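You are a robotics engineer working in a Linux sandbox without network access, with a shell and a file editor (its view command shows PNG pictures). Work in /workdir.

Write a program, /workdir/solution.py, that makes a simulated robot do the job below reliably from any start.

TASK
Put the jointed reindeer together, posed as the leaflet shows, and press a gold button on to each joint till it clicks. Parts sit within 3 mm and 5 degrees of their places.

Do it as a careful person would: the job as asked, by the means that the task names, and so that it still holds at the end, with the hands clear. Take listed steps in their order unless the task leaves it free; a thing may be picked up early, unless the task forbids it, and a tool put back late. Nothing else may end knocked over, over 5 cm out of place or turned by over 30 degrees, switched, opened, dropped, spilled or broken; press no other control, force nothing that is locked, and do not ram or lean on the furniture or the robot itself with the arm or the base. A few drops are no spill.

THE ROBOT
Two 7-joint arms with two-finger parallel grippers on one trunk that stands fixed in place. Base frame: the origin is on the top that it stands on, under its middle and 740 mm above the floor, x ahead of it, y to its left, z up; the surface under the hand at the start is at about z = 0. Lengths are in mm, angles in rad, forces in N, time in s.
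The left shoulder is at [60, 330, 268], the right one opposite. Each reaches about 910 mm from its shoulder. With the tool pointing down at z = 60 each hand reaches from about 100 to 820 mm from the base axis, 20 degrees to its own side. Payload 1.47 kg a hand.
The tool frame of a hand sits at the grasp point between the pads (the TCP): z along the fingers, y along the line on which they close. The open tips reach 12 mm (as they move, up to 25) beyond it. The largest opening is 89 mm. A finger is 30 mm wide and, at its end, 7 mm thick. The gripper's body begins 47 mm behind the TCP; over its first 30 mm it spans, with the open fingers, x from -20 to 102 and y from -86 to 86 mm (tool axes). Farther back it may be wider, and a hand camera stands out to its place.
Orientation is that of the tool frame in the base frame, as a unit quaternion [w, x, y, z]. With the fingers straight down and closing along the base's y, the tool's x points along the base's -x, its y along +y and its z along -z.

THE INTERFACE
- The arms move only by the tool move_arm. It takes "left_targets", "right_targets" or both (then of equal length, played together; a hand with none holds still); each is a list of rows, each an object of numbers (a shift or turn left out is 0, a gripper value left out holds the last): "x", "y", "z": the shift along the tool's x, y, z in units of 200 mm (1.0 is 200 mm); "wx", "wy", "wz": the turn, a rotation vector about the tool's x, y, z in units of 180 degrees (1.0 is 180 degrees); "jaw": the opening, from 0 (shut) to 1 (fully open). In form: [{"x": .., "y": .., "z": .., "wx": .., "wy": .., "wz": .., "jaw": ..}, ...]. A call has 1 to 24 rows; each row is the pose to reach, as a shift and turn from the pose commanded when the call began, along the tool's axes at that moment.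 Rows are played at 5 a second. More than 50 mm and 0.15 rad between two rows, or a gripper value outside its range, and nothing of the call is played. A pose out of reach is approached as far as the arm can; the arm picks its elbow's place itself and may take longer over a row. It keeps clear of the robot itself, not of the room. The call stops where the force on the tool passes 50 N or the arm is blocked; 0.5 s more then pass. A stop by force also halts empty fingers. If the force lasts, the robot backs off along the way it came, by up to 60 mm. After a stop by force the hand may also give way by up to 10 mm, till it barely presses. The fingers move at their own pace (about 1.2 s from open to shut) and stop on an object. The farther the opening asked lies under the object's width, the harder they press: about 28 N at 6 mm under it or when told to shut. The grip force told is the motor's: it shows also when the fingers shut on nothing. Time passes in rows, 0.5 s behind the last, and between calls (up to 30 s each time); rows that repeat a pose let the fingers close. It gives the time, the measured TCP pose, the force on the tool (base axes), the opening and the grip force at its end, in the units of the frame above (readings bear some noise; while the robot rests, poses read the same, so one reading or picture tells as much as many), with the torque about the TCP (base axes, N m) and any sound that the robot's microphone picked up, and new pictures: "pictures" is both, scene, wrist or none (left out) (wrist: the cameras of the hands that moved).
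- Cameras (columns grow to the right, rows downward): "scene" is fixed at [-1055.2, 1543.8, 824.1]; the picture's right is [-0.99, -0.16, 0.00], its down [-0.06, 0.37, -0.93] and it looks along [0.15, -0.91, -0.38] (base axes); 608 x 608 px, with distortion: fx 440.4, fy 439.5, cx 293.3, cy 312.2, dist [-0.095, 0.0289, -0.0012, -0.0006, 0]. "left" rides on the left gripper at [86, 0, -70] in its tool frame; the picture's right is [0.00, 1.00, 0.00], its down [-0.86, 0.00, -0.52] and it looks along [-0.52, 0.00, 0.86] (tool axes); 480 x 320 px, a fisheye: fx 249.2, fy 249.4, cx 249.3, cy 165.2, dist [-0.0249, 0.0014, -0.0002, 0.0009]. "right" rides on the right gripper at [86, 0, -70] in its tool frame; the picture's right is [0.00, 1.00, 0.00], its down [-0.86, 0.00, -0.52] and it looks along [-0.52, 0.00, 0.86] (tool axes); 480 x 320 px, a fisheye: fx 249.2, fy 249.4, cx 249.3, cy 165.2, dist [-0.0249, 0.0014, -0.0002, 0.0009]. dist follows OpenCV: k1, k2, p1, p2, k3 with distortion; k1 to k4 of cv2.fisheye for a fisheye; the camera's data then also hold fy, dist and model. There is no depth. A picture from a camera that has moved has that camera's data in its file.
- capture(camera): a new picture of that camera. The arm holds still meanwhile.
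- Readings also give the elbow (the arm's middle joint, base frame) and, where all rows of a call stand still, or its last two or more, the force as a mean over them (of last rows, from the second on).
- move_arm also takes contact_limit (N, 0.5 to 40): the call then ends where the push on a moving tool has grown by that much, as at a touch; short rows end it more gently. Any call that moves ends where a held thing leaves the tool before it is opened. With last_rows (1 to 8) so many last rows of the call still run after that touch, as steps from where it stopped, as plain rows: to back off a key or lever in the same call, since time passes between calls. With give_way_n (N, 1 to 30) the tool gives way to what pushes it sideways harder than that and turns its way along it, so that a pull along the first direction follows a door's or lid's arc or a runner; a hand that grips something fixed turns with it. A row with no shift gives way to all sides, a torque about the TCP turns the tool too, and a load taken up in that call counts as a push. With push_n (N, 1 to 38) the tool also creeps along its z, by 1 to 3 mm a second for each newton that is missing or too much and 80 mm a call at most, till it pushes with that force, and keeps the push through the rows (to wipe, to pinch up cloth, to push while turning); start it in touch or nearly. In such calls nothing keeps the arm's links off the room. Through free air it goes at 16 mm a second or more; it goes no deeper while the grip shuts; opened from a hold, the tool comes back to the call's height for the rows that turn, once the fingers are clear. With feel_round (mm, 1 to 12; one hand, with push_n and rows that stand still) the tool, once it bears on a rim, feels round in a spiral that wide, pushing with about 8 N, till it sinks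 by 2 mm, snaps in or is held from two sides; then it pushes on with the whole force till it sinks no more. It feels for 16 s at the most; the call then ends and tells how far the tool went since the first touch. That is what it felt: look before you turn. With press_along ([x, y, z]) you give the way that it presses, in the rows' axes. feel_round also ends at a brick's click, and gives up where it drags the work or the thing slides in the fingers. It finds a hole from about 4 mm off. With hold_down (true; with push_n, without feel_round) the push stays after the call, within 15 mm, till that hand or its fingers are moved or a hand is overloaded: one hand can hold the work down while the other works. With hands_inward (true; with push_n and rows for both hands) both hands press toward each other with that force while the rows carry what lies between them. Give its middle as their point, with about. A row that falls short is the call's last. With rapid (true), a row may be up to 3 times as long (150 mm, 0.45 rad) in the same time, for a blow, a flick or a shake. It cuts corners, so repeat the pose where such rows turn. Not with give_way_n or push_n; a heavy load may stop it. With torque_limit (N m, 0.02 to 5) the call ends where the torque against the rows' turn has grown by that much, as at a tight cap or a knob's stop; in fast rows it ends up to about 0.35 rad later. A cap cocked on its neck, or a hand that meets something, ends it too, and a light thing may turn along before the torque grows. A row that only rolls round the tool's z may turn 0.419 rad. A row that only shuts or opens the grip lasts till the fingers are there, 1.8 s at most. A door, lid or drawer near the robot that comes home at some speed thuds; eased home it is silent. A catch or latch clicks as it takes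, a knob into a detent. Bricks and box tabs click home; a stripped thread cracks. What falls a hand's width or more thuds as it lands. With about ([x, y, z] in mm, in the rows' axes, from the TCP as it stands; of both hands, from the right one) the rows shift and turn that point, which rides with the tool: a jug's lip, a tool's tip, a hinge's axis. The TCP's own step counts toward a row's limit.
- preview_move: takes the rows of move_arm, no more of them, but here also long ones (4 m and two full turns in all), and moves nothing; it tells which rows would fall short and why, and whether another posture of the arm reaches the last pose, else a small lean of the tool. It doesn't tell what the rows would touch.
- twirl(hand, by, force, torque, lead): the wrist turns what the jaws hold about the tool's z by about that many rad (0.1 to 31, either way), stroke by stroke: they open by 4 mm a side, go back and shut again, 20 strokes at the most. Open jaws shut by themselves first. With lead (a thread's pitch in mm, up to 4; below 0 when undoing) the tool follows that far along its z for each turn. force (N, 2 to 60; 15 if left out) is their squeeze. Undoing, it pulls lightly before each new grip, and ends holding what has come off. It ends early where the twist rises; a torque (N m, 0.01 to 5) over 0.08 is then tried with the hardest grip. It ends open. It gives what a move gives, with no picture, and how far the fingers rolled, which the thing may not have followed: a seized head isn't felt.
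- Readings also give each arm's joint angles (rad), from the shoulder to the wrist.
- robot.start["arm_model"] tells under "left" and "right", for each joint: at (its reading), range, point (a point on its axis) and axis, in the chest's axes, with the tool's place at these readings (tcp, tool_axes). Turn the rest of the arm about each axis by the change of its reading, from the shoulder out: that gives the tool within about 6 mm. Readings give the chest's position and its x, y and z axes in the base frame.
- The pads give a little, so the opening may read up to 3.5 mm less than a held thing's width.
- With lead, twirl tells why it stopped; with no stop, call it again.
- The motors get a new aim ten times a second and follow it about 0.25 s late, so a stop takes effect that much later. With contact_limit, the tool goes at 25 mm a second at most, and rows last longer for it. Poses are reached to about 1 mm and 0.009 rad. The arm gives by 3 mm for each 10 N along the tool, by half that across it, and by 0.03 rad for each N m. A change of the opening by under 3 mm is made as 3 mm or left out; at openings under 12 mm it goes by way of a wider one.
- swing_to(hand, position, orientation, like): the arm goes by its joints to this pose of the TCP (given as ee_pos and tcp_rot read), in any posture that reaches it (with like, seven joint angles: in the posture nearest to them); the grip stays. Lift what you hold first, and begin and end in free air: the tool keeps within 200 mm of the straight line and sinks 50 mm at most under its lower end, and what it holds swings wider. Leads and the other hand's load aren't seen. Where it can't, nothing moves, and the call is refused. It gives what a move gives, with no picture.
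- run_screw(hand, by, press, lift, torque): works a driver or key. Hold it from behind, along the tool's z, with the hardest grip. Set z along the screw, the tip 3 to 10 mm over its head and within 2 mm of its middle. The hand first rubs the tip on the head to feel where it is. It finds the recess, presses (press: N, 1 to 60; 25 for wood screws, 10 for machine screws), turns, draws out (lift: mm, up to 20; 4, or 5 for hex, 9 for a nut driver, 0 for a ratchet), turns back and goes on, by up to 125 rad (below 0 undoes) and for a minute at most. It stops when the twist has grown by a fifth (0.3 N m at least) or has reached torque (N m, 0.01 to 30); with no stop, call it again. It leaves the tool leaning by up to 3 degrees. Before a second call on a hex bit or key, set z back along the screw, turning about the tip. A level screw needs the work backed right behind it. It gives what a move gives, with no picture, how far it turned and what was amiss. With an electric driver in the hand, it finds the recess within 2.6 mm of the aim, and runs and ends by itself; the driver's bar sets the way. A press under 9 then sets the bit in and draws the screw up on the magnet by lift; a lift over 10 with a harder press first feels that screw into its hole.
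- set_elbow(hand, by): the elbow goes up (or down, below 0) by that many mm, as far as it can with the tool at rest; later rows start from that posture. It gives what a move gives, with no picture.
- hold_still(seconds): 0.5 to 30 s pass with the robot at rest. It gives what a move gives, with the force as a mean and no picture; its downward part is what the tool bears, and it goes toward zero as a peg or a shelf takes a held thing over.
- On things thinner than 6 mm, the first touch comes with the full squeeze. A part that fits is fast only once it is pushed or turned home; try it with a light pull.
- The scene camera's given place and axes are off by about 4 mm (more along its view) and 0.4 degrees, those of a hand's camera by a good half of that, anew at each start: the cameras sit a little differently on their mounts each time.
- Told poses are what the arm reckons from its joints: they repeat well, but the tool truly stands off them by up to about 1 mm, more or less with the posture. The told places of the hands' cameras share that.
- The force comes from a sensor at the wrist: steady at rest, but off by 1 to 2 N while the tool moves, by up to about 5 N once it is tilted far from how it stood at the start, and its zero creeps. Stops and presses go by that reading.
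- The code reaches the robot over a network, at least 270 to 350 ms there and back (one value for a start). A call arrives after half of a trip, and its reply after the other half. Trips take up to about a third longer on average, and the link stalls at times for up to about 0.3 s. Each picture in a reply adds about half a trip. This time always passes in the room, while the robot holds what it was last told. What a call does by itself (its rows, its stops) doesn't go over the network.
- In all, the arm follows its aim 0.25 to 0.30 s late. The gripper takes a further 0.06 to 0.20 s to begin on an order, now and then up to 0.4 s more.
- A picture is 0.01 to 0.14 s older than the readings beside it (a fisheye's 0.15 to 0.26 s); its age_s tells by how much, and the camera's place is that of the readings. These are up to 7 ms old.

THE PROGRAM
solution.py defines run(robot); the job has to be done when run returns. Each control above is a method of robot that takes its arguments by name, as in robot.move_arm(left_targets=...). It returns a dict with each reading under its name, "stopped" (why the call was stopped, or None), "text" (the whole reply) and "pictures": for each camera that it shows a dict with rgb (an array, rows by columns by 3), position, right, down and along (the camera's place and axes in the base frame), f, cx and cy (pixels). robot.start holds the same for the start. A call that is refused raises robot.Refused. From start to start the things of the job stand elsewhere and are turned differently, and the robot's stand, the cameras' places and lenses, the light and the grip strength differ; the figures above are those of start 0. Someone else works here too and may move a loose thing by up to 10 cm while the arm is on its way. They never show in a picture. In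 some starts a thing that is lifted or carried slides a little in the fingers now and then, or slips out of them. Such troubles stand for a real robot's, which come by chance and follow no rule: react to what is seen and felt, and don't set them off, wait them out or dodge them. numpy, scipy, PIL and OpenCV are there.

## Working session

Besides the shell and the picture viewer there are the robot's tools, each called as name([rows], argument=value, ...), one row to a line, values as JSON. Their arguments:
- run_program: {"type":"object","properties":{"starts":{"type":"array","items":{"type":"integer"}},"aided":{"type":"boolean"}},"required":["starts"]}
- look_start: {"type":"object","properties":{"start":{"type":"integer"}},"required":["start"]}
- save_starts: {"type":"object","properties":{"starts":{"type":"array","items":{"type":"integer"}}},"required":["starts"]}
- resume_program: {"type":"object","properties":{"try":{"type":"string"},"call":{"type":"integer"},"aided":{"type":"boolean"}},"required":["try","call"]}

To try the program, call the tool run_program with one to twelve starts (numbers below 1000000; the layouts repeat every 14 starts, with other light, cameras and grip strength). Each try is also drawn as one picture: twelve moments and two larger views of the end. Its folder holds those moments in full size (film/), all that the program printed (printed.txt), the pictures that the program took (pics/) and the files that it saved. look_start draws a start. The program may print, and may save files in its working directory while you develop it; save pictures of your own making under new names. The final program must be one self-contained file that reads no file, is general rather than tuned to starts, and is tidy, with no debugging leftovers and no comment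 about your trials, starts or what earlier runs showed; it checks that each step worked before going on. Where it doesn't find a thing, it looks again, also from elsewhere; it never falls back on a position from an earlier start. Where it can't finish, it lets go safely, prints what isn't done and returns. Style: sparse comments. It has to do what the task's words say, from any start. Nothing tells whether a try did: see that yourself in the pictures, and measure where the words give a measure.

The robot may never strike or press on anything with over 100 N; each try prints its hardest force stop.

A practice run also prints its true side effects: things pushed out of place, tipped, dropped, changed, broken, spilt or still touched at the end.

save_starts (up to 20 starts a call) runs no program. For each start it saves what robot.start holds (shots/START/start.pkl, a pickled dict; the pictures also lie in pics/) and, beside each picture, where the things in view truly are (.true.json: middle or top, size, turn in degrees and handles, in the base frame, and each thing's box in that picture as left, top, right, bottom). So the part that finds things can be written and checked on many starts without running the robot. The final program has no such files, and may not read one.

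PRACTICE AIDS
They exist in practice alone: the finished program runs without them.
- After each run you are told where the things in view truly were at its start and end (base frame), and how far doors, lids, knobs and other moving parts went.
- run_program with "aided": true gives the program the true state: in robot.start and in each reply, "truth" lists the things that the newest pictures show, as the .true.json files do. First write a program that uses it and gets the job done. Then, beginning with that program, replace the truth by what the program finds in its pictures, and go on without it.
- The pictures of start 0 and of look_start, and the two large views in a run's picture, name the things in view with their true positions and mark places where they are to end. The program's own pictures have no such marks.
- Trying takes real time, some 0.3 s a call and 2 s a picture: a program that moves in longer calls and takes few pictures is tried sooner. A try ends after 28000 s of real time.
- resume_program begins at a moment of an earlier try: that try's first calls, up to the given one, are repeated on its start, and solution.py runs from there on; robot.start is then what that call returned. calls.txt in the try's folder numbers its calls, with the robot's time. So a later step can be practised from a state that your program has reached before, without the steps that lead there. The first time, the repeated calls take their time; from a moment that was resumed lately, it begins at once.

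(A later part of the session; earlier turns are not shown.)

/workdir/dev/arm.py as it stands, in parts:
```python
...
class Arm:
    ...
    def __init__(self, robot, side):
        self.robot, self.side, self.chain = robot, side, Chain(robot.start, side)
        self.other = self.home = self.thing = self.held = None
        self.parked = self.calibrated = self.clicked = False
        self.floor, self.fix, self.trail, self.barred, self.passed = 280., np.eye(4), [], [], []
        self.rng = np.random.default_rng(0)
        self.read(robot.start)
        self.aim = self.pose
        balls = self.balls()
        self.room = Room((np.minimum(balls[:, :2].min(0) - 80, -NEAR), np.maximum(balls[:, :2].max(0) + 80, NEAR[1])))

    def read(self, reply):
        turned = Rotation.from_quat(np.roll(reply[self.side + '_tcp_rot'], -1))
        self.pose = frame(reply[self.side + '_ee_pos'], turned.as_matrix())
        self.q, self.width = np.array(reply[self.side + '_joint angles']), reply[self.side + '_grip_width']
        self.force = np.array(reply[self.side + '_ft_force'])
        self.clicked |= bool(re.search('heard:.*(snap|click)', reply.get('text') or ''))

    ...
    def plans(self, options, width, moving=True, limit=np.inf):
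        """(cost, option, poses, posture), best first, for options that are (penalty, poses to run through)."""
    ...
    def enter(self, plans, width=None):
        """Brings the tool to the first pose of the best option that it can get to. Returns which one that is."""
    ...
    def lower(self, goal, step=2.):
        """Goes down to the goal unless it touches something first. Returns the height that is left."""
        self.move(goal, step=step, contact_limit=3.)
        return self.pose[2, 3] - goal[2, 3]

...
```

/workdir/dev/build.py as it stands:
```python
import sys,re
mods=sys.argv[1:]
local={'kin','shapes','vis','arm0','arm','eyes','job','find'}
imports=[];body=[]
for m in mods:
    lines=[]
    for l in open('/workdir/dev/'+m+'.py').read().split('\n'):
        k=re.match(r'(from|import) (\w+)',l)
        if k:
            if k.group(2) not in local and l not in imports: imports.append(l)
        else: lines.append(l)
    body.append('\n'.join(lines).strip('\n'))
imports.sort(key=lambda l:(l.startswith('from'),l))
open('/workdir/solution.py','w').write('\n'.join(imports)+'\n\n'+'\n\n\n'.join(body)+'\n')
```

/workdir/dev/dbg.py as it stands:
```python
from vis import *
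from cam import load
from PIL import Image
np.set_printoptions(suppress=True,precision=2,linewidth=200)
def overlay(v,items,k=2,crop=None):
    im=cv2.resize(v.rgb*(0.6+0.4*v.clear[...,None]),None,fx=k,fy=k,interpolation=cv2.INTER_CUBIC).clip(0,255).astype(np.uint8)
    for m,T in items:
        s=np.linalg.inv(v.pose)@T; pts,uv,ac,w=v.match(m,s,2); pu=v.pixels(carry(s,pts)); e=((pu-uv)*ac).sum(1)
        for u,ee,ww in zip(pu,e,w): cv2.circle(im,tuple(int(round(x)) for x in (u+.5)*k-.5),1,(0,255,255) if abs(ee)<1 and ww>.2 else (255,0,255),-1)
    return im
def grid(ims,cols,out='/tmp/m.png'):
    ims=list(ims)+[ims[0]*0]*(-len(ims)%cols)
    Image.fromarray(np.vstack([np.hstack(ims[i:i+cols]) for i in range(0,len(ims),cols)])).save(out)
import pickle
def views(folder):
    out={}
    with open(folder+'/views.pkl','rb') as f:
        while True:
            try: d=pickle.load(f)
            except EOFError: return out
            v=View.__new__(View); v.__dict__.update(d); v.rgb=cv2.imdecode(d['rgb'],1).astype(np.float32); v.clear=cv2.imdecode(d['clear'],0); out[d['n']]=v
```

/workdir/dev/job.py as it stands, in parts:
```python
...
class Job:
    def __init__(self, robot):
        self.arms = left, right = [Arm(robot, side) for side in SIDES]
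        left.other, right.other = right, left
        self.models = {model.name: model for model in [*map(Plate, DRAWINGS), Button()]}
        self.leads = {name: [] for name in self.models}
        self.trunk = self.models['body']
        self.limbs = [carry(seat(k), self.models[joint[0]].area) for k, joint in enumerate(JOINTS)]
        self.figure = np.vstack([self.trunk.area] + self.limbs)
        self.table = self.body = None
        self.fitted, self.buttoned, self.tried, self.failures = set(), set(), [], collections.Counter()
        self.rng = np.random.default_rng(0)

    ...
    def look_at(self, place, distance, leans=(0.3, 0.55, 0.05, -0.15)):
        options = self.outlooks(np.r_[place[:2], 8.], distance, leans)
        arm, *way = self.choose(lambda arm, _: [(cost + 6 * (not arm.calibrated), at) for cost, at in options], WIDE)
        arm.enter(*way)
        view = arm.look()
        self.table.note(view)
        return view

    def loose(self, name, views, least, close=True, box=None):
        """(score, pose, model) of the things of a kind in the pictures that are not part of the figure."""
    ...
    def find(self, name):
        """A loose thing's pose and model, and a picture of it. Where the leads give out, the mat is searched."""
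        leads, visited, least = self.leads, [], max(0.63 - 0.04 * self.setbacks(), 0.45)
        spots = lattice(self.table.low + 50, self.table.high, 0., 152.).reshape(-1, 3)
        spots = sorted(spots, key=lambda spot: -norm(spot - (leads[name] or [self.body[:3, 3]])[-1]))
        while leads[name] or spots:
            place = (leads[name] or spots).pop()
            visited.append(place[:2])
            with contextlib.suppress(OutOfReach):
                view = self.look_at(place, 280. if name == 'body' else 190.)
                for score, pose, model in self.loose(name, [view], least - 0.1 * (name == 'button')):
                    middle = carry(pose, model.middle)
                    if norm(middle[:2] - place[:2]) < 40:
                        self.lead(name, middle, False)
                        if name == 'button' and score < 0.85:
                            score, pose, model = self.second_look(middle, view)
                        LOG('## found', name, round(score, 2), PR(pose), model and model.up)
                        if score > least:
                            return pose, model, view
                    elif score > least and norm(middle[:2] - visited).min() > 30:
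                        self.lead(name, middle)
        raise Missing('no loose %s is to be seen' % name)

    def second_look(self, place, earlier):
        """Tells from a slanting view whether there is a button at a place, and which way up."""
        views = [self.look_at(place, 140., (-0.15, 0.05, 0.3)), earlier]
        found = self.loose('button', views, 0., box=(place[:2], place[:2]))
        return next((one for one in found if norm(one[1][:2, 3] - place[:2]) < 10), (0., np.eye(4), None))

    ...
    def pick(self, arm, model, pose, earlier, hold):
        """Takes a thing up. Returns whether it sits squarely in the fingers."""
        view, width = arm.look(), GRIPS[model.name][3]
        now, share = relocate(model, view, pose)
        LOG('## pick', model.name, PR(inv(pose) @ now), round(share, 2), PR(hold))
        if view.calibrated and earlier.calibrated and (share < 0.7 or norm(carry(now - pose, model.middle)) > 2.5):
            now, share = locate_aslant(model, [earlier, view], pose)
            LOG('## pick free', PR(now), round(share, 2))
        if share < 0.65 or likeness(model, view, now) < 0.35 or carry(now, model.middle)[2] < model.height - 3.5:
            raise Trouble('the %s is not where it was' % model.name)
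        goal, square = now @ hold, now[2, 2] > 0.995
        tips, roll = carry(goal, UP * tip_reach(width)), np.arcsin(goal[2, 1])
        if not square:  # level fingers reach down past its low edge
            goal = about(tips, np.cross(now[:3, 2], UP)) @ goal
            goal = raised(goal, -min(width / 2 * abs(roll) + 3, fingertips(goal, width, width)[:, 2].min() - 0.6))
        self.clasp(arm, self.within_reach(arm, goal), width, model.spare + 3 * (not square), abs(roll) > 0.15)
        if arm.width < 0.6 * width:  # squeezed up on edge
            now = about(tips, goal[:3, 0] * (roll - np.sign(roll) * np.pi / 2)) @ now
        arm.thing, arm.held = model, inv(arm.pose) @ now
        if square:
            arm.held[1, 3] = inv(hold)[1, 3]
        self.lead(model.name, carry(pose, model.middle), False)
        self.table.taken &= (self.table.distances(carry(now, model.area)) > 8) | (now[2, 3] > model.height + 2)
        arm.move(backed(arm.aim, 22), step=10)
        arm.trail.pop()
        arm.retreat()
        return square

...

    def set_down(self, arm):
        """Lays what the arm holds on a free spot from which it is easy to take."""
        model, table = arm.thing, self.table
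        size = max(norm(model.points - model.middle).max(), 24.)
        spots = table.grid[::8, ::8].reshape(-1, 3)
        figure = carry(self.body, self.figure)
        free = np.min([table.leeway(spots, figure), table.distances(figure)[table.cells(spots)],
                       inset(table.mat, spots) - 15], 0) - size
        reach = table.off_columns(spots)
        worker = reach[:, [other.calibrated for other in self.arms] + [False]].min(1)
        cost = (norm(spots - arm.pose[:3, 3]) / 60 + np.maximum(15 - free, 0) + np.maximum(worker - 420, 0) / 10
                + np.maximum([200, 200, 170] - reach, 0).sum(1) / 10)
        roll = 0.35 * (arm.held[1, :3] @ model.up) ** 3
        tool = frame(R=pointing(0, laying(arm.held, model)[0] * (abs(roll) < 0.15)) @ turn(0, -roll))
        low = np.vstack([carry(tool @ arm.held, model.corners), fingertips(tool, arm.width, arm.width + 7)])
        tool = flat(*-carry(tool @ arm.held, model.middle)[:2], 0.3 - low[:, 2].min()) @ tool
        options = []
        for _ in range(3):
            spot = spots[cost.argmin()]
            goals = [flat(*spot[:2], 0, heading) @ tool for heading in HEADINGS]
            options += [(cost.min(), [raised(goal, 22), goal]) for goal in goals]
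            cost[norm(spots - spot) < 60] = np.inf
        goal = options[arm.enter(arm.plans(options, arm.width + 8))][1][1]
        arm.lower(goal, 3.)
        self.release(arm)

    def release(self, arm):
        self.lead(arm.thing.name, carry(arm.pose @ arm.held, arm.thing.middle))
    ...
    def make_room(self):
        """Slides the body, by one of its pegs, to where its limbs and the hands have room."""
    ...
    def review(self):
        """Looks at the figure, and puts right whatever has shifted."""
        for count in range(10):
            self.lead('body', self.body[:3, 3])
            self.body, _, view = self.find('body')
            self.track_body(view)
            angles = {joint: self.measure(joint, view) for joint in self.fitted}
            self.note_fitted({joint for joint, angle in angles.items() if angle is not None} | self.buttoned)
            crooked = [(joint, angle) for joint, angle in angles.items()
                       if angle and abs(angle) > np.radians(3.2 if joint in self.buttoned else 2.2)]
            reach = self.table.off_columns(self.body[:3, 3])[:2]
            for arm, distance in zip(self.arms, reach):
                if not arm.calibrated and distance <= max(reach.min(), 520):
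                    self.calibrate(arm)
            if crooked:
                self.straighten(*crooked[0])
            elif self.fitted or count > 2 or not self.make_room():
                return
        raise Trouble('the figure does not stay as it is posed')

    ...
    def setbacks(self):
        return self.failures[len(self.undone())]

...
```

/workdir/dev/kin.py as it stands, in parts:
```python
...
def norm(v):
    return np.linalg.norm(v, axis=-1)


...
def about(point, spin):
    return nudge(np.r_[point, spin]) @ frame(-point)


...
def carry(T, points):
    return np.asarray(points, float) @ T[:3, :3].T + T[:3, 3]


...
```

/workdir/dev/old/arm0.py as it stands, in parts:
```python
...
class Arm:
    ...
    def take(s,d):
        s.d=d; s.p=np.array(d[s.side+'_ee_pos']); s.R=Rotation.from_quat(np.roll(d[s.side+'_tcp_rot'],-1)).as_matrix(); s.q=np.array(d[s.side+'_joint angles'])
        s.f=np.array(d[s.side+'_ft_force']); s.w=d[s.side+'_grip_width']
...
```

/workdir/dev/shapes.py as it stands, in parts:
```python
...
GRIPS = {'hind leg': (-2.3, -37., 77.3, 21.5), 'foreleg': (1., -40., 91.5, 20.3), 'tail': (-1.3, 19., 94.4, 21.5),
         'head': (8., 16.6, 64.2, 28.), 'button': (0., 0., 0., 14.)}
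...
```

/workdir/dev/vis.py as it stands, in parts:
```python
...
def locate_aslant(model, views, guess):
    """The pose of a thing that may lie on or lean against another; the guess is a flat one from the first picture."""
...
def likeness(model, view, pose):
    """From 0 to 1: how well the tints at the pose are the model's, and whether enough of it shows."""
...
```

```bash
cd /workdir/dev; cat vis.py; cat e14.py e16.py; cat story.sh brief.sh
```

```text
import copy
import cv2
import itertools
from scipy.spatial import KDTree
from scipy import fft, ndimage
from kin import *
from shapes import *


def hull(circles):
    around = np.linspace(0, 2 * np.pi, 72, endpoint=False)
    points = np.vstack([np.c_[x + r * np.cos(around), y + r * np.sin(around)] for x, y, r in circles])
    return cv2.convexHull(points.astype(np.float32))[:, 0].astype(float)


def inside(polygon, points):
    side = np.roll(polygon, -1, 0) - polygon
    out = np.c_[side[:, 1], -side[:, 0]]
    return (points[..., :2] @ out.T <= (polygon * out).sum(1)).all(-1)


def tint(rgb, mat):
    """Red over green and green over blue, as logarithms, against the mat's colour."""
    return -np.diff(np.log((rgb + 8) / (mat + 8)), axis=-1)


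def circle(count):
    around = np.linspace(0, 2 * np.pi, count, endpoint=False)
    return np.c_[np.cos(around), np.sin(around), 0 * around]


class Plate:
    """A flat painted part. Its frame lies in its top face."""
    height, spare, up, all_round, yaws = THICK, 2., UP, False, np.linspace(0, 2 * np.pi, 60, endpoint=False)

    def __init__(self, name, spacing=1.5):
        self.name, self.rests = name, [(THICK, 0.)] + [(REST + THICK, 0.)] * (name != 'body')
        self.solid, self.paint = ([(c, hull(circles)) for c, circles in group] for group in DRAWINGS[name])
        points, normals = [], []
        for _, polygon in self.solid + self.paint:
            ring = np.vstack([polygon, polygon[0]])
            side = np.diff(ring, axis=0)
            run = np.r_[0, np.cumsum(norm(side))]
            at = np.arange(0.3, run[-1], min(spacing, run[-1] / 20))
            points.append(np.c_[np.interp(at, run, ring[:, 0]), np.interp(at, run, ring[:, 1]), 0 * at])
            way = (side / norm(side)[:, None])[np.searchsorted(run, at) - 1]
            normals.append(np.c_[way[:, 1], -way[:, 0], 0 * at])
        points, normals = np.vstack(points), np.vstack(normals)
        deep, within, beyond, far = (self.colour_at(points + normals * d) for d in (-1.5, -0.15, 0.15, 1.5))
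        keep = (norm(within - beyond) > 45) & within.any(1) & (deep == within).all(1) & (far == beyond).all(1)
        self.points, self.normals, self.within, self.beyond = points[keep], normals[keep], within[keep], beyond[keep]
        self.rim = ~self.beyond.any(1)
        self.corners = np.vstack([self.points, self.points - UP * THICK])
        grid = np.mgrid[-100:101:CELL, -100:101:CELL, 0:1].reshape(3, -1).T
        self.area = grid[self.covers(grid)]
        self.middle = self.area.mean(0)
        self.tint = tint(self.colour_at(self.area), np.array(COLOURS['mat']))

    def covers(self, points):
        return np.any([inside(polygon, points) for _, polygon in self.solid], 0)

    def colour_at(self, points):
        out = np.zeros(points.shape[:-1] + (3,))
        for colour, polygon in self.solid + self.paint:
            out[inside(polygon, points)] = COLOURS[colour]
        return out * self.covers(points)[..., None]

    def less(self, cover):
        """The same part, without what lies under or next to the given places."""
        rest, tree = copy.copy(self), KDTree(cover)
        for fields in (('points', 'normals', 'within', 'beyond', 'rim'), ('area', 'tint')):
            keep = tree.query(getattr(self, fields[0]))[0] > 6
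            for field in fields:
                setattr(rest, field, getattr(self, field)[keep])
        return rest

    def edges(self, eye):
        """Clean edges as seen from the eye: points, outward normals and the change of colour, where known."""
        wall = self.rim & (((eye - self.points) * self.normals).sum(1) * THICK > 0.3 * max(eye[2], 1))
        keep = ~wall | self.all_round
        change = (self.beyond - self.within) * ~self.rim[:, None]
        return (self.points - UP * THICK * wall[:, None])[keep], self.normals[keep], change[keep]


class Button:
    """A gold button, upright or tipped over about y. The frame lies at the foot of an upright one's shallow dome."""
    name, radius, height, middle, ring = 'button', 7., 8.3, np.zeros(3), circle(48)

    def __init__(self, quarters=0):
        R = turn(1, quarters * np.pi / 2).round()
        self.up, self.spare = R[:, 2], (4.5, 9., 7.5)[quarters]
        self.own = frame(self.up * (self.height - 5) + UP * ((self.radius if self.up[0] else 5) - self.height), R)
        self.top, self.foot = self.ring * self.radius, self.ring * self.radius - UP * self.height
        self.corners = carry(self.own, np.vstack([self.top, self.foot]))
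        self.points, self.normals, self.yaws, self.rests = self.top, self.ring, [0.], [(self.height, 0.)]
        if self.up[0]:
            square = self.ring / np.abs(self.ring).max(1, keepdims=True)
            self.points, self.normals, self.yaws = square * (4.7, self.radius, 0), np.trunc(square), HEADINGS / 2
            self.rests.append((self.height, np.pi))
        self.area = np.vstack([self.points[::8] * 0.3, self.points[::3] * 0.78])
        self.tint = np.tile(tint(np.array(COLOURS['brass']), np.array(COLOURS['mat'])), (len(self.area), 1))

    def edges(self, eye):
        eye = carry(inv(self.own), eye)
        near, rise = self.ring @ eye > self.radius, eye[2] / norm(eye)
        top, foot = near & (rise > -0.93) | (rise > 0.25), near & (rise < 0.93) | (rise < -0.25)
        side = np.cross(UP, eye) / norm(eye[:2])
        sides = np.repeat([side, -side], 4, 0)
        drop = UP * self.height * np.tile([0.2, 0.4, 0.6, 0.8], 2)[:, None]
        points = np.vstack([self.top[top], self.foot[foot], sides * self.radius - drop])
        normals = np.vstack([self.ring[top], self.ring[foot], sides])
        return carry(self.own, points), normals @ self.own[:3, :3].T, 0 * points

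    def wrong_way_round(self, view, pose):
        """Whether the end that faces the camera has the hole where it should have the dome, or the reverse."""
        own = pose @ self.own
        eye = carry(inv(own), view.pose[:3, 3])
        domed = eye[2] > 0
        end = own if domed else backed(own, self.height)
        middle, ring = (view.sample(view.rgb, view.project(carry(end, r * circle(12))))[:, 0] for r in (1, 5))
        return abs(eye[2]) > 0.15 * norm(eye) and (middle.mean() < 0.6 * np.median(ring)) == domed


class View:
    """A hand camera's picture; pose takes the camera's frame to the base frame."""

    def __init__(self, picture, tcp, fix, calibrated):
        self.calibrated = calibrated
        axes = Rotation.from_matrix(np.c_[picture['right'], picture['down'], picture['along']]).as_matrix()
        self.tool = frame(tcp, axes @ MOUNT.T)
        self.pose = self.tool @ frame(LENS, MOUNT) @ fix
        self.focal, self.centre = np.array([picture['f'], picture['fy']]), np.array([picture['cx'], picture['cy']])
        self.dist = np.r_[np.array(picture['dist'], float)[::-1], 1]
        self.rgb = cv2.GaussianBlur(np.asarray(picture['rgb'], np.float32), (0, 0), 0.6)
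        rows, cols = np.indices(self.rgb.shape[:2])
        self.clear = (norm((np.dstack([cols, rows]) - self.centre) / self.focal) < 0.95).astype(np.uint8)
        self.clear[:3] = self.clear[-3:] = self.clear[:, :3] = self.clear[:, -3:] = 0

    def pixels(self, c):
        radius = np.hypot(c[..., 0], c[..., 1]) + 1e-9
        angle = np.minimum(np.arctan2(radius, c[..., 2]), 1.5)
        return self.centre + self.focal * c[..., :2] * (angle * np.polyval(self.dist, angle ** 2) / radius)[..., None]

    def project(self, points):
        return self.pixels(carry(inv(self.pose), points))

    def tints(self, points):
        """Tints at places, and whether they show. The mat, the bluest thing there is, serves as the reference."""
        pixels = cv2.blur(self.rgb, (5, 5))[(self.clear > 0) & (self.rgb[..., 2] > 0.3 * self.rgb.mean())][::7]
        order = np.argsort(pixels[:, 2] / (pixels[:, 0] + 1))
        mat, uv = np.median(pixels[order[int(0.82 * len(order)):]], 0), self.project(points)
        return tint(self.sample(self.rgb, uv), mat), self.sample(self.clear, uv) > 0

    def hide(self, points):
        cv2.fillConvexPoly(self.clear, cv2.convexHull(self.project(points).round().astype(np.int32)), 0)

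    def hide_balls(self, balls):
        around = np.linspace(0, 2 * np.pi, 12, endpoint=False)[:, None]
        for *centre, radius in balls:
            way = centre - self.pose[:3, 3]
            if way @ self.pose[:3, 2] > 0.2 * norm(way):
                _, u, v = np.linalg.svd([way])[2]
                outline = centre + (radius + 6) * (u * np.cos(around) + v * np.sin(around))
                self.hide(np.maximum(outline, (-np.inf, -np.inf, 10)))

    def hide_fingers(self, tool, width):
        y, z = width / 2, tip_reach(width)
        for side in (-1, 1):
            for section in ([(y - 1.5, z + 1), (y + 10, z + 1), (y - 1.5, z - 42), (y + 17, z - 42)],
                            [(y - 2, z - 38), (y + 20, z - 38), (0, -70), (80, -70)]):
                self.hide(carry(tool, [(x, side * a, b) for x in (-17, 17) for a, b in section]))

    def sample(self, image, uv):
        values = cv2.remap(image, np.array(uv, np.float32, ndmin=3, order='C'), None, cv2.INTER_LINEAR)
        return values.reshape(uv.shape[:-1] + image.shape[2:])

    def match(self, model, seen, span):
        """Looks for the model's edges up to span pixels from where the pose `seen` (camera frame) puts them."""
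        points, normals, change = model.edges(inv(seen)[:3, 3])
        uv = self.pixels(carry(seen, points))
        along = self.pixels(carry(seen, points + 0.1 * np.cross(model.up, normals))) - uv
        along /= norm(along)[:, None] + 1e-9
        across = along[:, ::-1] * [1, -1]
        across *= np.sign(((self.pixels(carry(seen, points + 0.1 * normals)) - uv) * across).sum(1))[:, None]
        shown = self.sample(self.clear, uv) > 0
        steps = np.arange(-span - 1, span + 1.1, 0.5)
        line = uv[:, None] + steps[:, None] * across[:, None]
        profile = sum(self.sample(self.rgb, line + s * along[:, None]) for s in (-1, 0, 1)) / 3
        slope = (profile[:, 2:] - profile[:, :-2]) / (profile.mean((1, 2))[:, None, None] + 15)
        known = change.any(1)
        expected = (change / (norm(change)[:, None] + 1e-9))[:, None]
        strength = np.where(known[:, None], (slope * expected).sum(2), norm(slope))
        a, b, c = strength[:, :-2], strength[:, 1:-1], strength[:, 2:]
        score = b * ((b >= a) & (b > c)) * np.exp(-0.7 * (steps[2:-2] / span) ** 2)
        k, n = score.argmax(1), np.arange(len(uv))
        a, b, c = a[n, k], b[n, k], c[n, k]
        shift = steps[k + 2] + 0.25 * np.clip((a - c) / np.minimum(a - 2 * b + c, -1e-6), -1, 1)
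        weight = np.clip((b - 0.04) / 0.1, 0, 1) * (score[n, k] > 0) * np.where(known, 1, 0.7)
        return points[shown], (uv + shift[:, None] * across)[shown], across[shown], weight[shown]


def adjust(sights, sigma, spans=(6, 4, 2.5, 2)):
    """Fits parameters with prior spread sigma. A sight is (view, model, function from them to pose in the camera).

    Returns the parameters and the share of visible edges that were met."""
    sigma = np.array(sigma, float)
    x, share = np.zeros(len(sigma)), 0.
    for span in spans:
        found = [view.match(model, seen(x * sigma), span) for view, model, seen in sights]
        weight = np.concatenate([f[3] for f in found])
        if len(weight) < 8:
            return x * sigma, 0.

        def misses(x):
            return np.concatenate([((view.pixels(carry(seen(x * sigma), points)) - uv) * across).sum(1)
                                   for (view, _, seen), (points, uv, across, _) in zip(sights, found)])

        miss = misses(x)
        J = np.stack([(misses(x + 1e-3 * e) - miss) / 1e-3 for e in np.eye(len(x))], 1)
        step = np.zeros(len(x))
        for soft in np.geomspace(span, max(span / 5, 0.5), 8):
            w = weight / (1 + ((miss + J @ step) / soft) ** 2) ** 2
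            step = -np.linalg.solve(J.T @ (J * w[:, None]) + np.eye(len(x)), J.T @ (w * miss) + x)
        x += step
        share = np.mean((np.abs(miss + J @ step) < 1) & (weight > 0.2))
    return x * sigma, share


def locate(model, views, guess, sigma, spans=(6, 4, 2.5, 2)):
    """A thing's pose. An uncalibrated camera may stand some way off along its view."""
    def sight(view):
        seen = inv(view.pose) @ guess
        return view, model, lambda x: raised(seen @ nudge(x[:6]), 0 if view.calibrated else x[6])

    x, share = adjust([sight(view) for view in views], (*sigma, 4), spans)
    return guess @ nudge(x[:6]), share


def relocate(model, view, guess, sigma=LEVEL):
    """Pose and share of edges met for a thing that is at or near the guess."""
    tries = [locate(model, [view], guess, sigma, spans) for spans in ((4, 3, 2), (12, 8, 5, 3, 2))]
    return max(tries, key=lambda found: found[1])


def at_height(model, view, pose, z):
    """The pose, slid along the line of sight till the thing's middle is at a height."""
    middle = carry(pose, model.middle)
    ray = middle - view.pose[:3, 3]
    return frame(ray * (z - middle[2]) / ray[2]) @ pose


def locate_aslant(model, views, guess):
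    """The pose of a thing that may lie on or lean against another; the guess is a flat one from the first picture."""
    model, axis, tries = copy.copy(model), turn(2, np.radians(GRIPS[model.name][2]))[:, 0], []
    model.all_round = True
    for lift, roll in itertools.product((2, 8, 14), (0,) if model.name == 'button' else (0, 0.3, -0.3, 0.6, -0.6)):
        pose = at_height(model, views[0], guess, model.height + lift) @ about(model.middle, axis * roll)
        tries.append(locate(model, views, pose, FREE, (12, 9, 7, 5, 3, 2)))
    return locate(model, views, max(tries, key=lambda found: found[1])[0], FREE, (5, 3, 2))


def lattice(low, high, z, cell=CELL):
    x, y = np.meshgrid(np.arange(low[0], high[0], cell), np.arange(low[1], high[1], cell), indexing='ij')
    return np.dstack([x, y, 0 * x + z])


def suspects(model, view, low, high, count):
    """Flat poses at which the picture's edges and tints are most like the model's."""
    eye = view.pose[:3, 3]
    grid = lattice(np.maximum(low, eye[:2] - 1.8 * eye[2]), np.minimum(high, eye[:2] + 1.8 * eye[2]), 10.)
    if min(grid.shape[:2]) < 10:
        return []
    tints, shown = view.tints(grid)
    light = np.log(view.sample(cv2.GaussianBlur(view.rgb, (0, 0), 150 / eye[2]), view.project(grid)) + 15)
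    gx, gy = np.gradient(light, axis=(0, 1))
    grain = np.dstack([(gx * gx - gy * gy).sum(2), 2 * (gx * gy).sum(2)])
    grain /= (gx * gx + gy * gy).sum(2, keepdims=True) + 0.015
    tints = np.clip(tints, -0.8, 1.3)
    image = np.dstack([grain, tints, (tints ** 2).sum(2), shown]) * ndimage.binary_erosion(shown)[..., None]
    size = [fft.next_fast_len(n + 46, True) for n in shown.shape]
    spectrum = fft.rfft2(image.astype(np.float32).transpose(2, 0, 1), size)
    scores = []
    for yaw in model.yaws:
        T = flat(0, 0, 0, yaw) @ frame(-model.middle)
        doubled = 2 * (np.arctan2(model.normals[:, 1], model.normals[:, 0]) + yaw)
        lines = np.c_[np.cos(doubled), np.sin(doubled)] / len(doubled)
        paint = np.c_[2 * model.tint, -np.ones(len(model.area)), 0.25 - (model.tint ** 2).sum(1)] / len(model.area)
        kernel = np.zeros((*size, 6), np.float32)
        for points, part, values in ((model.points, kernel[..., :2], lines), (model.area, kernel[..., 2:], paint)):
            np.add.at(part, tuple((carry(T, points)[:, :2] / CELL).round().astype(int).T), values)
        total = (spectrum * fft.rfft2(kernel.transpose(2, 0, 1).copy()).conj()).sum(0)
        scores.append(fft.irfft2(total, size)[:shown.shape[0], :shown.shape[1]])
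    scores = np.array(scores)
    peaks = np.argwhere((scores == ndimage.maximum_filter(scores, (9, 5, 5), mode='wrap')) & (scores > 0.2))
    peaks = sorted(peaks, key=lambda at: -scores[tuple(at)])[:count]
    return [flat(*grid[i, j], model.yaws[k]) @ frame(-model.middle) for k, i, j in peaks]


def likeness(model, view, pose):
    """From 0 to 1: how well the tints at the pose are the model's, and whether enough of it shows."""
    tints, shown = view.tints(carry(pose, model.area))
    if shown.mean() < 0.3:
        return 0.
    miss = norm(tints - model.tint)[shown] / (0.2 + 0.35 * norm(model.tint).mean())
    return np.exp(-0.5 * miss ** 2).mean() * min(shown.mean() + 0.35, 1)


def detect(models, views, low, high, count):
    """(score, pose, model) of one kind of thing, in any of the ways in which it may lie; best first.

    They are sought in the first picture and checked in the others."""
    view, kind, found = views[0], models[0], []
    lifts = (0, THICK, 2 * THICK) if len(views) > 1 else (0,)
    for model in models:
        for guess, (z, yaw), lift in itertools.product(suspects(model, view, low, high, count), model.rests, lifts):
            guess = at_height(model, view, guess, z + lift) @ flat(0, 0, 0, yaw)
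            spans = np.geomspace(max(1100 / norm((guess - view.pose)[:3, 3]), 3), 2, 4)
            pose, share = locate(model, [view], guess, LEVEL, spans)
            if len(views) > 1:
                pose, share = locate(model, views, pose, LEVEL, (3, 2))
            doubt = 0.3 * (kind.name == 'button' and any(model.wrong_way_round(one, pose) for one in views))
            doubt += 0.08 * model.up[0] / len(views) ** 2
            found.append((share * likeness(model, view, pose) - doubt, pose, model))
    out = []
    for one in sorted(found, key=lambda one: -one[0]):
        if all(norm(carry(one[1] - other[1], kind.middle)) > (10 if kind.name == 'button' else 30) for other in out):
            out.append(one)
    return out


class Table:
    """The work mat: where it lies, the room around it and what is on it."""

    def __init__(self, views, body, columns):
        grid = lattice((-400, -1300), (900, 1300), 0., 4.)
        steps, light, weight = np.zeros((2, *grid.shape[:2])), np.zeros(grid.shape[:2]), np.full(grid.shape[:2], 1e-3)
        for view in views:
            uv = view.project(grid)
            blue = np.log(view.sample(view.rgb, uv)[..., 2] + 10)
            shown = ndimage.binary_erosion(view.sample(view.clear, uv) > 0, iterations=2)
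            steps += np.clip(np.gradient(blue), -0.1, 0.1) * shown
            light, weight = light + blue * shown, weight + shown
        a, b = (MAT_SIZE // 4).astype(int)
        along_y = ndimage.uniform_filter1d(steps[0] / weight, b, 1, origin=-(b // 2))
        along_x = ndimage.uniform_filter1d(steps[1] / weight, a, 0, origin=-(a // 2))
        score = along_y[a:, :-b] - along_y[:-a, :-b] + along_x[:-a, b:] - along_x[:-a, :-b]
        corner = grid[:-a, :-b, :2]
        score[(np.abs(corner + MAT_SIZE / 2 - body[:2, 3]) > MAT_SIZE / 2 - 30).any(2)] = -1
        i, j = np.unravel_index(score.argmax(), score.shape)
        self.mat = self.low, self.high = corner[i, j], corner[i, j] + MAT_SIZE
        self.columns = columns

        # The dark floor shows past the open side; leaflets and a wall stand past the other.
        past = [light[k:k + 20, j:j + b].sum() / weight[k:k + 20, j:j + b].sum() for k in (i - 30, i + a + 10)]
        low, high = np.minimum(self.low - (230, 145), -NEAR), np.maximum(self.high + (230, 145), NEAR)
        if past[0] < past[1]:
            self.room = Room((low - (300, 0), high), self.mat, [(1, self.high[0])])
        else:
            self.room = Room((low, high + (300, 0)), self.mat, [(-1, self.low[0])])
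        LOG('## mat', self.low, self.high, past, score.max())
        self.grid = lattice(self.low - 40, self.high + 40, 2.)
        self.taken = np.ones(self.grid.shape[:2], bool)
        for view in views:
            self.note(view)

    def note(self, view):
        tints, shown = view.tints(self.grid)
        shown &= norm(self.grid[..., :2] - view.pose[:2, 3]) < 1.4 * view.pose[2, 3]
        self.taken[shown] = ndimage.binary_opening(norm(tints) > 0.27, np.ones((2, 2)))[shown]

    def cells(self, points):
        at = ((points[..., :2] - self.grid[0, 0, :2]) / CELL).round().astype(int)
        at = np.clip(at, 0, np.array(self.taken.shape) - 1)
        return at[..., 0], at[..., 1]

    def distances(self, points):
        free = np.ones_like(self.taken)
        free[self.cells(points)] = False
        return ndimage.distance_transform_edt(free) * CELL

    def leeway(self, points, without):
        """How far places are from any thing, the one that covers `without` left aside."""
        others = self.taken & (self.distances(without) > 8)
        return (ndimage.distance_transform_edt(~others) * CELL)[self.cells(points)]

    def outward(self, place):
        away = np.r_[place[:2] - self.columns[self.off_columns(place).argmin()], 0]
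        return away / norm(away)

    def off_columns(self, points):
        """Distances from the left arm's foot, the right arm's and the mast's."""
        return norm(points[..., None, :2] - self.columns)
from job import *
CHANCE = 0.5
def RESUME(job):
    robot = job.arms[0].robot
    rng, f, seen = np.random.default_rng(int(abs(robot.start['pictures']['left']['f']) * 1000)), robot.swing_to, {}
    pick = job.pick
    def picked(arm, model, *a):
        pick(arm, model, *a)
        key = len(job.undone())
        seen['arm'] = key not in seen and rng.random() < CHANCE
        seen[key] = 1
    job.pick = picked
    def g(hand, **k):
        arm = job.arms[SIDES.index(hand)]
        if not arm.thing or not seen.get('arm') or (k['position'][2] > 70 and rng.random() < 0.6):
            return f(hand=hand, **k)
        q = arm.q + (np.array(k['like']) - arm.q) * rng.random()
        p, R = arm.chain.pose(q)
        f(hand=hand, position=p.tolist(), like=q.tolist(), orientation=np.roll(Rotation.from_matrix(R).as_quat(), 1).tolist())
        seen['arm'] = False
        robot.move_arm(**{hand + '_targets': [{'jaw': (arm.width + 4) / OPEN}] * 3})
        d = robot.move_arm(**{hand + '_targets': [{'jaw': 0}] * 2})
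        LOG('## INJECT', arm.thing.name, p, R[2, 2])
        return dict(d, stopped='injected drop of the ' + arm.thing.name)
    robot.swing_to = g
from job import *
def plates_only(self):
    if self.table is None:
        self.survey()
    self.review()
    for joint in range(6):
        if joint not in self.fitted:
            self.fit(joint)
    self.review()
Job.work = plates_only
def RESUME(job):
    robot = job.arms[0].robot
    rng, thread, seen = np.random.default_rng(int(abs(robot.start['pictures']['left']['f']) * 1000)), job.thread, collections.Counter()
    def dropped(arm, *a):
        key = len(job.undone()); seen[key] += 1
        if seen[key] > 1 + (arm.thing.name == 'tail'):
            return thread(arm, *a)
        job.failures[key] = -1
        arm.move(flat(*rng.normal(size=2) * 4, rng.uniform(0, 25)) @ arm.aim)
        robot.move_arm(**{arm.side + '_targets': [{'jaw': (arm.width + 6) / OPEN}] * 3})
        arm.move(raised(arm.aim, 15)); arm.move(width=0., hold=2)
        LOG('## INJECT', arm.thing.name, arm.pose[:3, 3])
        raise Trouble('injected')
    job.thread = dropped
#!/bin/bash
# what happened from each injected drop till the next threading
awk '/## INJECT|left the tool;.*now/{f=1} f&&/## (INJECT|TROUBLE|found [^b]|found bu|pick)/{print} /## thread/{f=0}' /workdir/runs/$1/log.txt | grep -v "injected" | sed -E 's/ +/ /g; s/tilt \[ ?-?0\. -?0\.\]//g; s/## //; s/(\.[0-9])[0-9]+/\1/g; s/\[ /[/g' | cut -d' ' -f2- | cut -c1-120
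#!/bin/bash
# one line per run: threading results, troubles
for r in "$@"; do d=/workdir/runs/$r; echo "$r cpu $(tail -1 $d/log.txt | cut -c1-4) refused $(grep -c REFUSED $d/log.txt) noroute $(grep -c NOROUTE $d/log.txt) thread: $(grep '## thread' $d/log.txt | awk '{printf "%s ", $7}')"; grep -E "TROUBLE|heard: [^s]" $d/log.txt | cut -c6-260; grep "## held" $d/log.txt | tr -d '[]' | awk '($5*$5+$6*$6+$7*$7>3.5 || $11*$11+$12*$12>4 || $13<0.6)' | cut -c6-100; python3 /workdir/dev/ang.py $r | tail -1; done
```

```bash
cd /workdir/dev; cp job.py job_v34.py; cat sub.py; cat > /tmp/ed.py <<'EOF'
import sys; sys.path.insert(0, '/workdir/dev')
s = open('/workdir/dev/job.py').read()
def rep(a, b):
    global s
    assert s.count(a) == 1, (s.count(a), a)
    s = s.replace(a, b)

# 1: on edge during the carry
rep('''        if arm.width < 0.6 * width:  # squeezed up on edge
            now = about(tips, goal[:3, 0] * (roll - np.sign(roll) * np.pi / 2)) @ now
        arm.thing, arm.held = model, inv(arm.pose) @ now
''', '''        arm.thing, arm.held = model, inv(arm.pose) @ now
        arm.held_on_edge = inv(arm.pose) @ about(tips, goal[:3, 0] * (roll - np.copysign(np.pi / 2, roll))) @ now
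''')
rep('''    def set_down(self, arm):
        """Lays what the arm holds on a free spot from which it is easy to take."""
        model, table = arm.thing, self.table
''', '''    def set_down(self, arm):
        """Lays down what the arm holds. A part that was taken aslant may be squeezed up on edge on the way."""
        width = np.inf
        while arm.width < width - 4:
            width = arm.width
            if width < 0.6 * GRIPS[arm.thing.name][3]:
                arm.held = arm.held_on_edge
            goal = self.carry_off(arm)
        arm.lower(goal, 3.)
        self.release(arm)

    def carry_off(self, arm):
        """Brings what the arm holds over a free spot from which it is easy to take. Returns the pose to lay it."""
        model, table = arm.thing, self.table
''')
rep('''        goal = options[arm.enter(arm.plans(options, arm.width + 8))][1][1]
        arm.lower(goal, 3.)
        self.release(arm)

    def release''', '''        return options[arm.enter(arm.plans(options, arm.width + 8))][1][1]

    def release''')

# 2: second look for plates
rep('''        leads, visited, least = self.leads, [], max(0.63 - 0.04 * self.setbacks(), 0.45)
''', '''        leads, visited, least = self.leads, [], max(0.63 - 0.04 * self.setbacks(), 0.45)
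        faint, sure = {'body': (least, least), 'button': (least - 0.1, 0.85)}.get(name, (0.36, least))
''')
rep('''self.loose(name, [view], least - 0.1 * (name == 'button')):''', '''self.loose(name, [view], faint):''')
rep('''                        if name == 'button' and score < 0.85:
                            score, pose, model = self.second_look(middle, view)
''', '''                        if score < sure:
                            score, pose, model = self.second_look(model, pose, view)
''')
rep('''    def second_look(self, place, earlier):
        """Tells from a slanting view whether there is a button at a place, and which way up."""
        views = [self.look_at(place, 140., (-0.15, 0.05, 0.3)), earlier]
        found = self.loose('button', views, 0., box=(place[:2], place[:2]))
''', '''    def second_look(self, model, pose, earlier):
        """Tells from a slanting view whether a thing is there, lying aslant or another way up."""
        place = carry(pose, model.middle)
        view = self.look_at(place, 140., (-0.15, 0.05, 0.3))
        if model.name != 'button':
            aslant, share = locate_aslant(model, [earlier, view], pose)
            return share * max(likeness(model, one, aslant) for one in (earlier, view)), pose, model
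        found = self.loose('button', [view, earlier], 0., box=(place[:2], place[:2]))
''')

# 3: no second slide for a dropped first leg
rep('''        self.table = self.body = None
''', '''        self.table, self.body, self.settled = None, None, np.full(2, np.inf)
''')
rep('''            elif self.fitted or count > 2 or not self.make_room():
                return
''', '''            elif self.fitted or count > 2 or norm(self.body[:2, 3] - self.settled) < 10 or not self.make_room():
                self.settled = self.body[:2, 3]
                return
''')
open('/workdir/dev/job.py', 'w').write(s)
s = open('/workdir/dev/arm.py').read()
rep("self.other = self.home = self.thing = self.held = None", "self.other = self.home = self.thing = self.held = self.held_on_edge = None")
open('/workdir/dev/arm.py', 'w').write(s)
EOF
python3 /tmp/ed.py; cat /tmp/t6.py; grep -nE "seen tail|found tail|INJECT tail" ../runs/034_start197/log.txt | awk '$5>0.35 || /found|INJECT/' | cut -c1-130 | head -70
```

```text
def sub(f,a,b,n=1):
    f='/workdir/dev/'+f; s=open(f).read(); assert s.count(a)>=1,(f,a); assert n==0 or s.count(a)==1,('multi',f,a); open(f,'w').write(s.replace(a,b))
import sys,time; sys.path.insert(0,'/workdir/dev')
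from dbg import *
ims=[]
for a in sys.argv[1:]:
    r,name,n1,n2=a.split(':'); V=views('/workdir/runs/'+r); m=Plate(name); v=[V[int(n1)],V[int(n2)]]
    s,p,_=[f for f in detect([m],v[:1],(-100,-900),(450,500),8) if norm(carry(f[1],m.middle)[:2]-v[1].tool[:2,3])<70][0]; t=time.time(); P,sh=locate_aslant(m,v,p)
    print(a,'%.2f'%s,P[:3,3],np.degrees(np.arcsin(P[2,:2])),'%.2f like %.2f  %.1fs'%(sh,likeness(m,v[1],P),time.time()-t))
    for w in v:
        im=overlay(w,[(m,P)],2); u=(w.project(carry(P,m.middle))*2).astype(int); ims.append(np.pad(im,((170,170),(170,170),(0,0)))[u[1]:u[1]+340,u[0]:u[0]+340].copy())
grid(ims,4)
45:  23   16    seen tail 0.88 [251.39  76.25   4.  ] yaw 92.4 tilt [-0.  0.] [0. 0. 1.]
46:  23   16    seen tail 0.38 [217.46 204.83   4.  ] yaw -132.0 tilt [-0.  0.] [0. 0. 1.]
47:  23   16    seen tail 0.36 [268.83  99.04  16.  ] yaw -3.1 tilt [-0.  0.] [0. 0. 1.]
48:  23   16    seen tail 0.3 [262.2  220.03  16.  ] yaw 174.7 tilt [ 0. -0.] [0. 0. 1.]
49:  23   16    seen tail 0.19 [207.86 178.35   4.  ] yaw 103.1 tilt [-0. -0.] [0. 0. 1.]
50:  23   16    seen tail 0.13 [418.73 357.32   4.  ] yaw -180.0 tilt [-0.  0.] [0. 0. 1.]
51:  25   16    seen tail 0.85 [247.48  90.73   4.  ] yaw 90.8 tilt [ 0. -0.] [0. 0. 1.]
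52:  25   16    seen tail 0.41 [ 255.32 -331.48    4.  ] yaw -3.4 tilt [-0.  0.] [0. 0. 1.]
53:  25   16    seen tail 0.38 [ 258.48 -397.11    4.  ] yaw 1.5 tilt [-0.  0.] [0. 0. 1.]
54:  25   16    seen tail 0.37 [ 263.62 -453.46   16.  ] yaw 2.1 tilt [-0.  0.] [0. 0. 1.]
55:  25   16    seen tail 0.25 [ 394.8 -388.1    4. ] yaw 174.9 tilt [0. 0.] [0. 0. 1.]
56:  25   16    seen tail 0.25 [ 394.77 -429.08    4.  ] yaw 175.1 tilt [0. 0.] [0. 0. 1.]
57:  26   16    seen tail 0.89 [246.29  86.46   4.  ] yaw 91.6 tilt [-0.  0.] [0. 0. 1.]
58:  26   16    seen tail 0.59 [ 251.14 -339.04    4.  ] yaw 174.7 tilt [-0. -0.] [0. 0. 1.]
59:  26   16    seen tail 0.24 [393.7  -39.93  16.  ] yaw 175.2 tilt [0. 0.] [0. 0. 1.]
60:  26   16    seen tail 0.23 [ 395.06 -183.52    4.  ] yaw 175.0 tilt [-0.  0.] [0. 0. 1.]
61:  27   16    seen tail 0.89 [245.75  88.8    4.  ] yaw 90.8 tilt [ 0. -0.] [0. 0. 1.]
62:  27   16    seen tail 0.56 [ 254.45 -442.     16.  ] yaw 177.2 tilt [-0.  0.] [0. 0. 1.]
63:  27   16    seen tail 0.48 [ 255.68 -345.48    4.  ] yaw 1.1 tilt [ 0. -0.] [0. 0. 1.]
64:  27   16    seen tail 0.35 [392.7   -2.14   4.  ] yaw -4.4 tilt [-0. -0.] [0. 0. 1.]
65:  27   16    seen tail 0.34 [391.35  37.6   16.  ] yaw -4.1 tilt [-0.  0.] [0. 0. 1.]
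```

```bash
cd /workdir/dev; cat two.sh; timeout 500 bash two.sh "3" "8" 2>&1 | tail -12; python3 build.py kin shapes vis arm dbg0 job e16
```

```text
#!/bin/bash
# two.sh "seeds a" "seeds b"
cd /workdir/dev; python3 build.py kin shapes vis arm dbg0 job
python3 sim.py $1 > /tmp/a.txt 2>&1 &
python3 sim.py $2 > /tmp/b.txt 2>&1; wait; cat /tmp/a.txt /tmp/b.txt | uniq -c
      1 --- seed 3
      1 The reindeer is finished.
      1     calls 502 snaps 12 cpu 208
      1 --- seed 8
      1 The reindeer is finished.
      1     calls 570 snaps 12 cpu 269
```

run_program(starts=[197,104])

```text
start 197: the program ran to its end; ended at 1141 s after 636 calls; force stops 0; side effects: none; picture: runs/035_start197/film.png
truly, at the start (base frame, mm): reindeer body middle [144.0, -75.0, 7.0], turned 93.0 degrees; reindeer hind leg middle [215.0, -455.0, 14.0], turned 91.0 degrees; reindeer hind leg middle [213.0, -341.0, 14.0], turned 91.0 degrees; reindeer foreleg middle [214.0, -397.0, 14.0], turned 91.0 degrees; reindeer foreleg middle [212.0, -283.0, 14.0], turned 91.0 degrees; reindeer tail middle [231.0, 81.0, 14.0], turned 91.0 degrees; reindeer head middle [214.0, 177.0, 14.0], turned 91.0 degrees; snap button middle [288.0, 18.0, 5.0], turned 99.0 degrees; snap button middle [288.0, -201.0, 5.0], turned 69.0 degrees; snap button middle [312.0, 105.0, 5.0], turned 107.0 degrees; snap button middle [331.0, -169.0, 5.0], turned 91.0 degrees; snap button middle [368.0, 130.0, 5.0], turned 87.0 degrees; snap button middle [372.0, -349.0, 5.0], turned 56.0 degrees; ribbed rest middle [218.0, 137.0, 6.0], turned -179.0 degrees; ribbed rest middle [214.0, -369.0, 6.0], turned -179.0 degrees
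truly, at the end (base frame, mm): reindeer body middle [178.0, -91.0, 7.0], turned 80.0 degrees; reindeer hind leg middle [232.0, -123.0, 5.0], turned 80.0 degrees; reindeer hind leg middle [218.0, -172.0, 5.0], turned 56.0 degrees; reindeer foreleg middle [244.0, -26.0, 5.0], turned 104.0 degrees; reindeer foreleg middle [241.0, -77.0, 5.0], turned 80.0 degrees; reindeer tail middle [136.0, -164.0, 6.0], turned 129.0 degrees; reindeer head middle [141.0, 10.0, 4.0], turned 71.0 degrees; snap button middle [288.0, 18.0, 5.0], turned 99.0 degrees; snap button middle [288.0, -201.0, 5.0], turned 69.0 degrees; snap button middle [312.0, 105.0, 5.0], turned 107.0 degrees; snap button middle [331.0, -169.0, 5.0], turned 91.0 degrees; snap button middle [368.0, 130.0, 5.0], turned 87.0 degrees; snap button middle [372.0, -349.0, 5.0], turned 56.0 degrees; ribbed rest middle [214.0, -369.0, 6.0], turned -179.0 degrees; ribbed rest middle [218.0, 137.0, 6.0], turned -179.0 degrees
truly, parts that move: red mailer right inner wall turns from 90 (shut) to 0 (open) degrees: 0 at the start, 0 to 0 on the way, 0 at the end; red mailer right wall top turns from 90 (shut) to 0 (open) degrees: 0 at the start, 0 to 0 on the way, 0 at the end; red mailer right front ear turns from 90 (shut) to 0 (open) degrees: -0 at the start, -0 to -0 on the way, -0 at the end
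Trying again: injected
Trying again: injected
Trying again: injected
Trying again: injected
Trying again: injected
Trying again: injected
Trying again: injected
The reindeer is finished.

start 104: the program ran to its end; ended at 1020 s after 575 calls; force stops 0; side effects: none; picture: runs/035_start104/film.png
truly, at the start (base frame, mm): reindeer body middle [208.0, 11.0, 7.0], turned -98.0 degrees; reindeer hind leg middle [191.0, 385.0, 14.0], turned -85.0 degrees; reindeer hind leg middle [201.0, 272.0, 14.0], turned -85.0 degrees; reindeer foreleg middle [196.0, 328.0, 14.0], turned -85.0 degrees; reindeer foreleg middle [205.0, 214.0, 14.0], turned -85.0 degrees; reindeer tail middle [253.0, -197.0, 14.0], turned -115.0 degrees; reindeer head middle [227.0, -290.0, 14.0], turned -115.0 degrees; leaflet middle [511.0, -23.0, 131.0], turned -94.0 degrees; ribbed rest middle [241.0, -253.0, 6.0], turned -25.0 degrees; ribbed rest middle [198.0, 300.0, 6.0], turned 5.0 degrees
truly, at the end (base frame, mm): reindeer body middle [207.0, 10.0, 7.0], turned -98.0 degrees; reindeer hind leg middle [152.0, 41.0, 5.0], turned -99.0 degrees; reindeer hind leg middle [165.0, 89.0, 5.0], turned -121.0 degrees; reindeer foreleg middle [143.0, -57.0, 5.0], turned -74.0 degrees; reindeer foreleg middle [145.0, -6.0, 5.0], turned -98.0 degrees; reindeer tail middle [248.0, 84.0, 6.0], turned -50.0 degrees; reindeer head middle [248.0, -90.0, 4.0], turned -108.0 degrees; snap button middle [20.0, -75.0, 5.0], turned -105.0 degrees; snap button middle [71.0, 189.0, 5.0], turned -54.0 degrees; snap button middle [95.0, -182.0, 5.0], turned -53.0 degrees; snap button middle [25.0, 257.0, 5.0], turned -110.0 degrees; snap button middle [90.0, -257.0, 5.0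], turned -89.0 degrees; snap button middle [25.0, 215.0, 5.0], turned -80.0 degrees; ribbed rest middle [241.0, -252.0, 6.0], turned -25.0 degrees; ribbed rest middle [198.0, 300.0, 6.0], turned 5.0 degrees; leaflet middle [511.0, -23.0, 131.0], turned -94.0 degrees
truly, parts that move: red mailer right inner wall turns from 90 (shut) to 0 (open) degrees: 0 at the start, 0 to 0 on the way, 0 at the end
Trying again: injected
Trying again: injected
Trying again: injected
Trying again: injected
Trying again: injected
Trying again: injected
Trying again: injected
The reindeer is finished.
```

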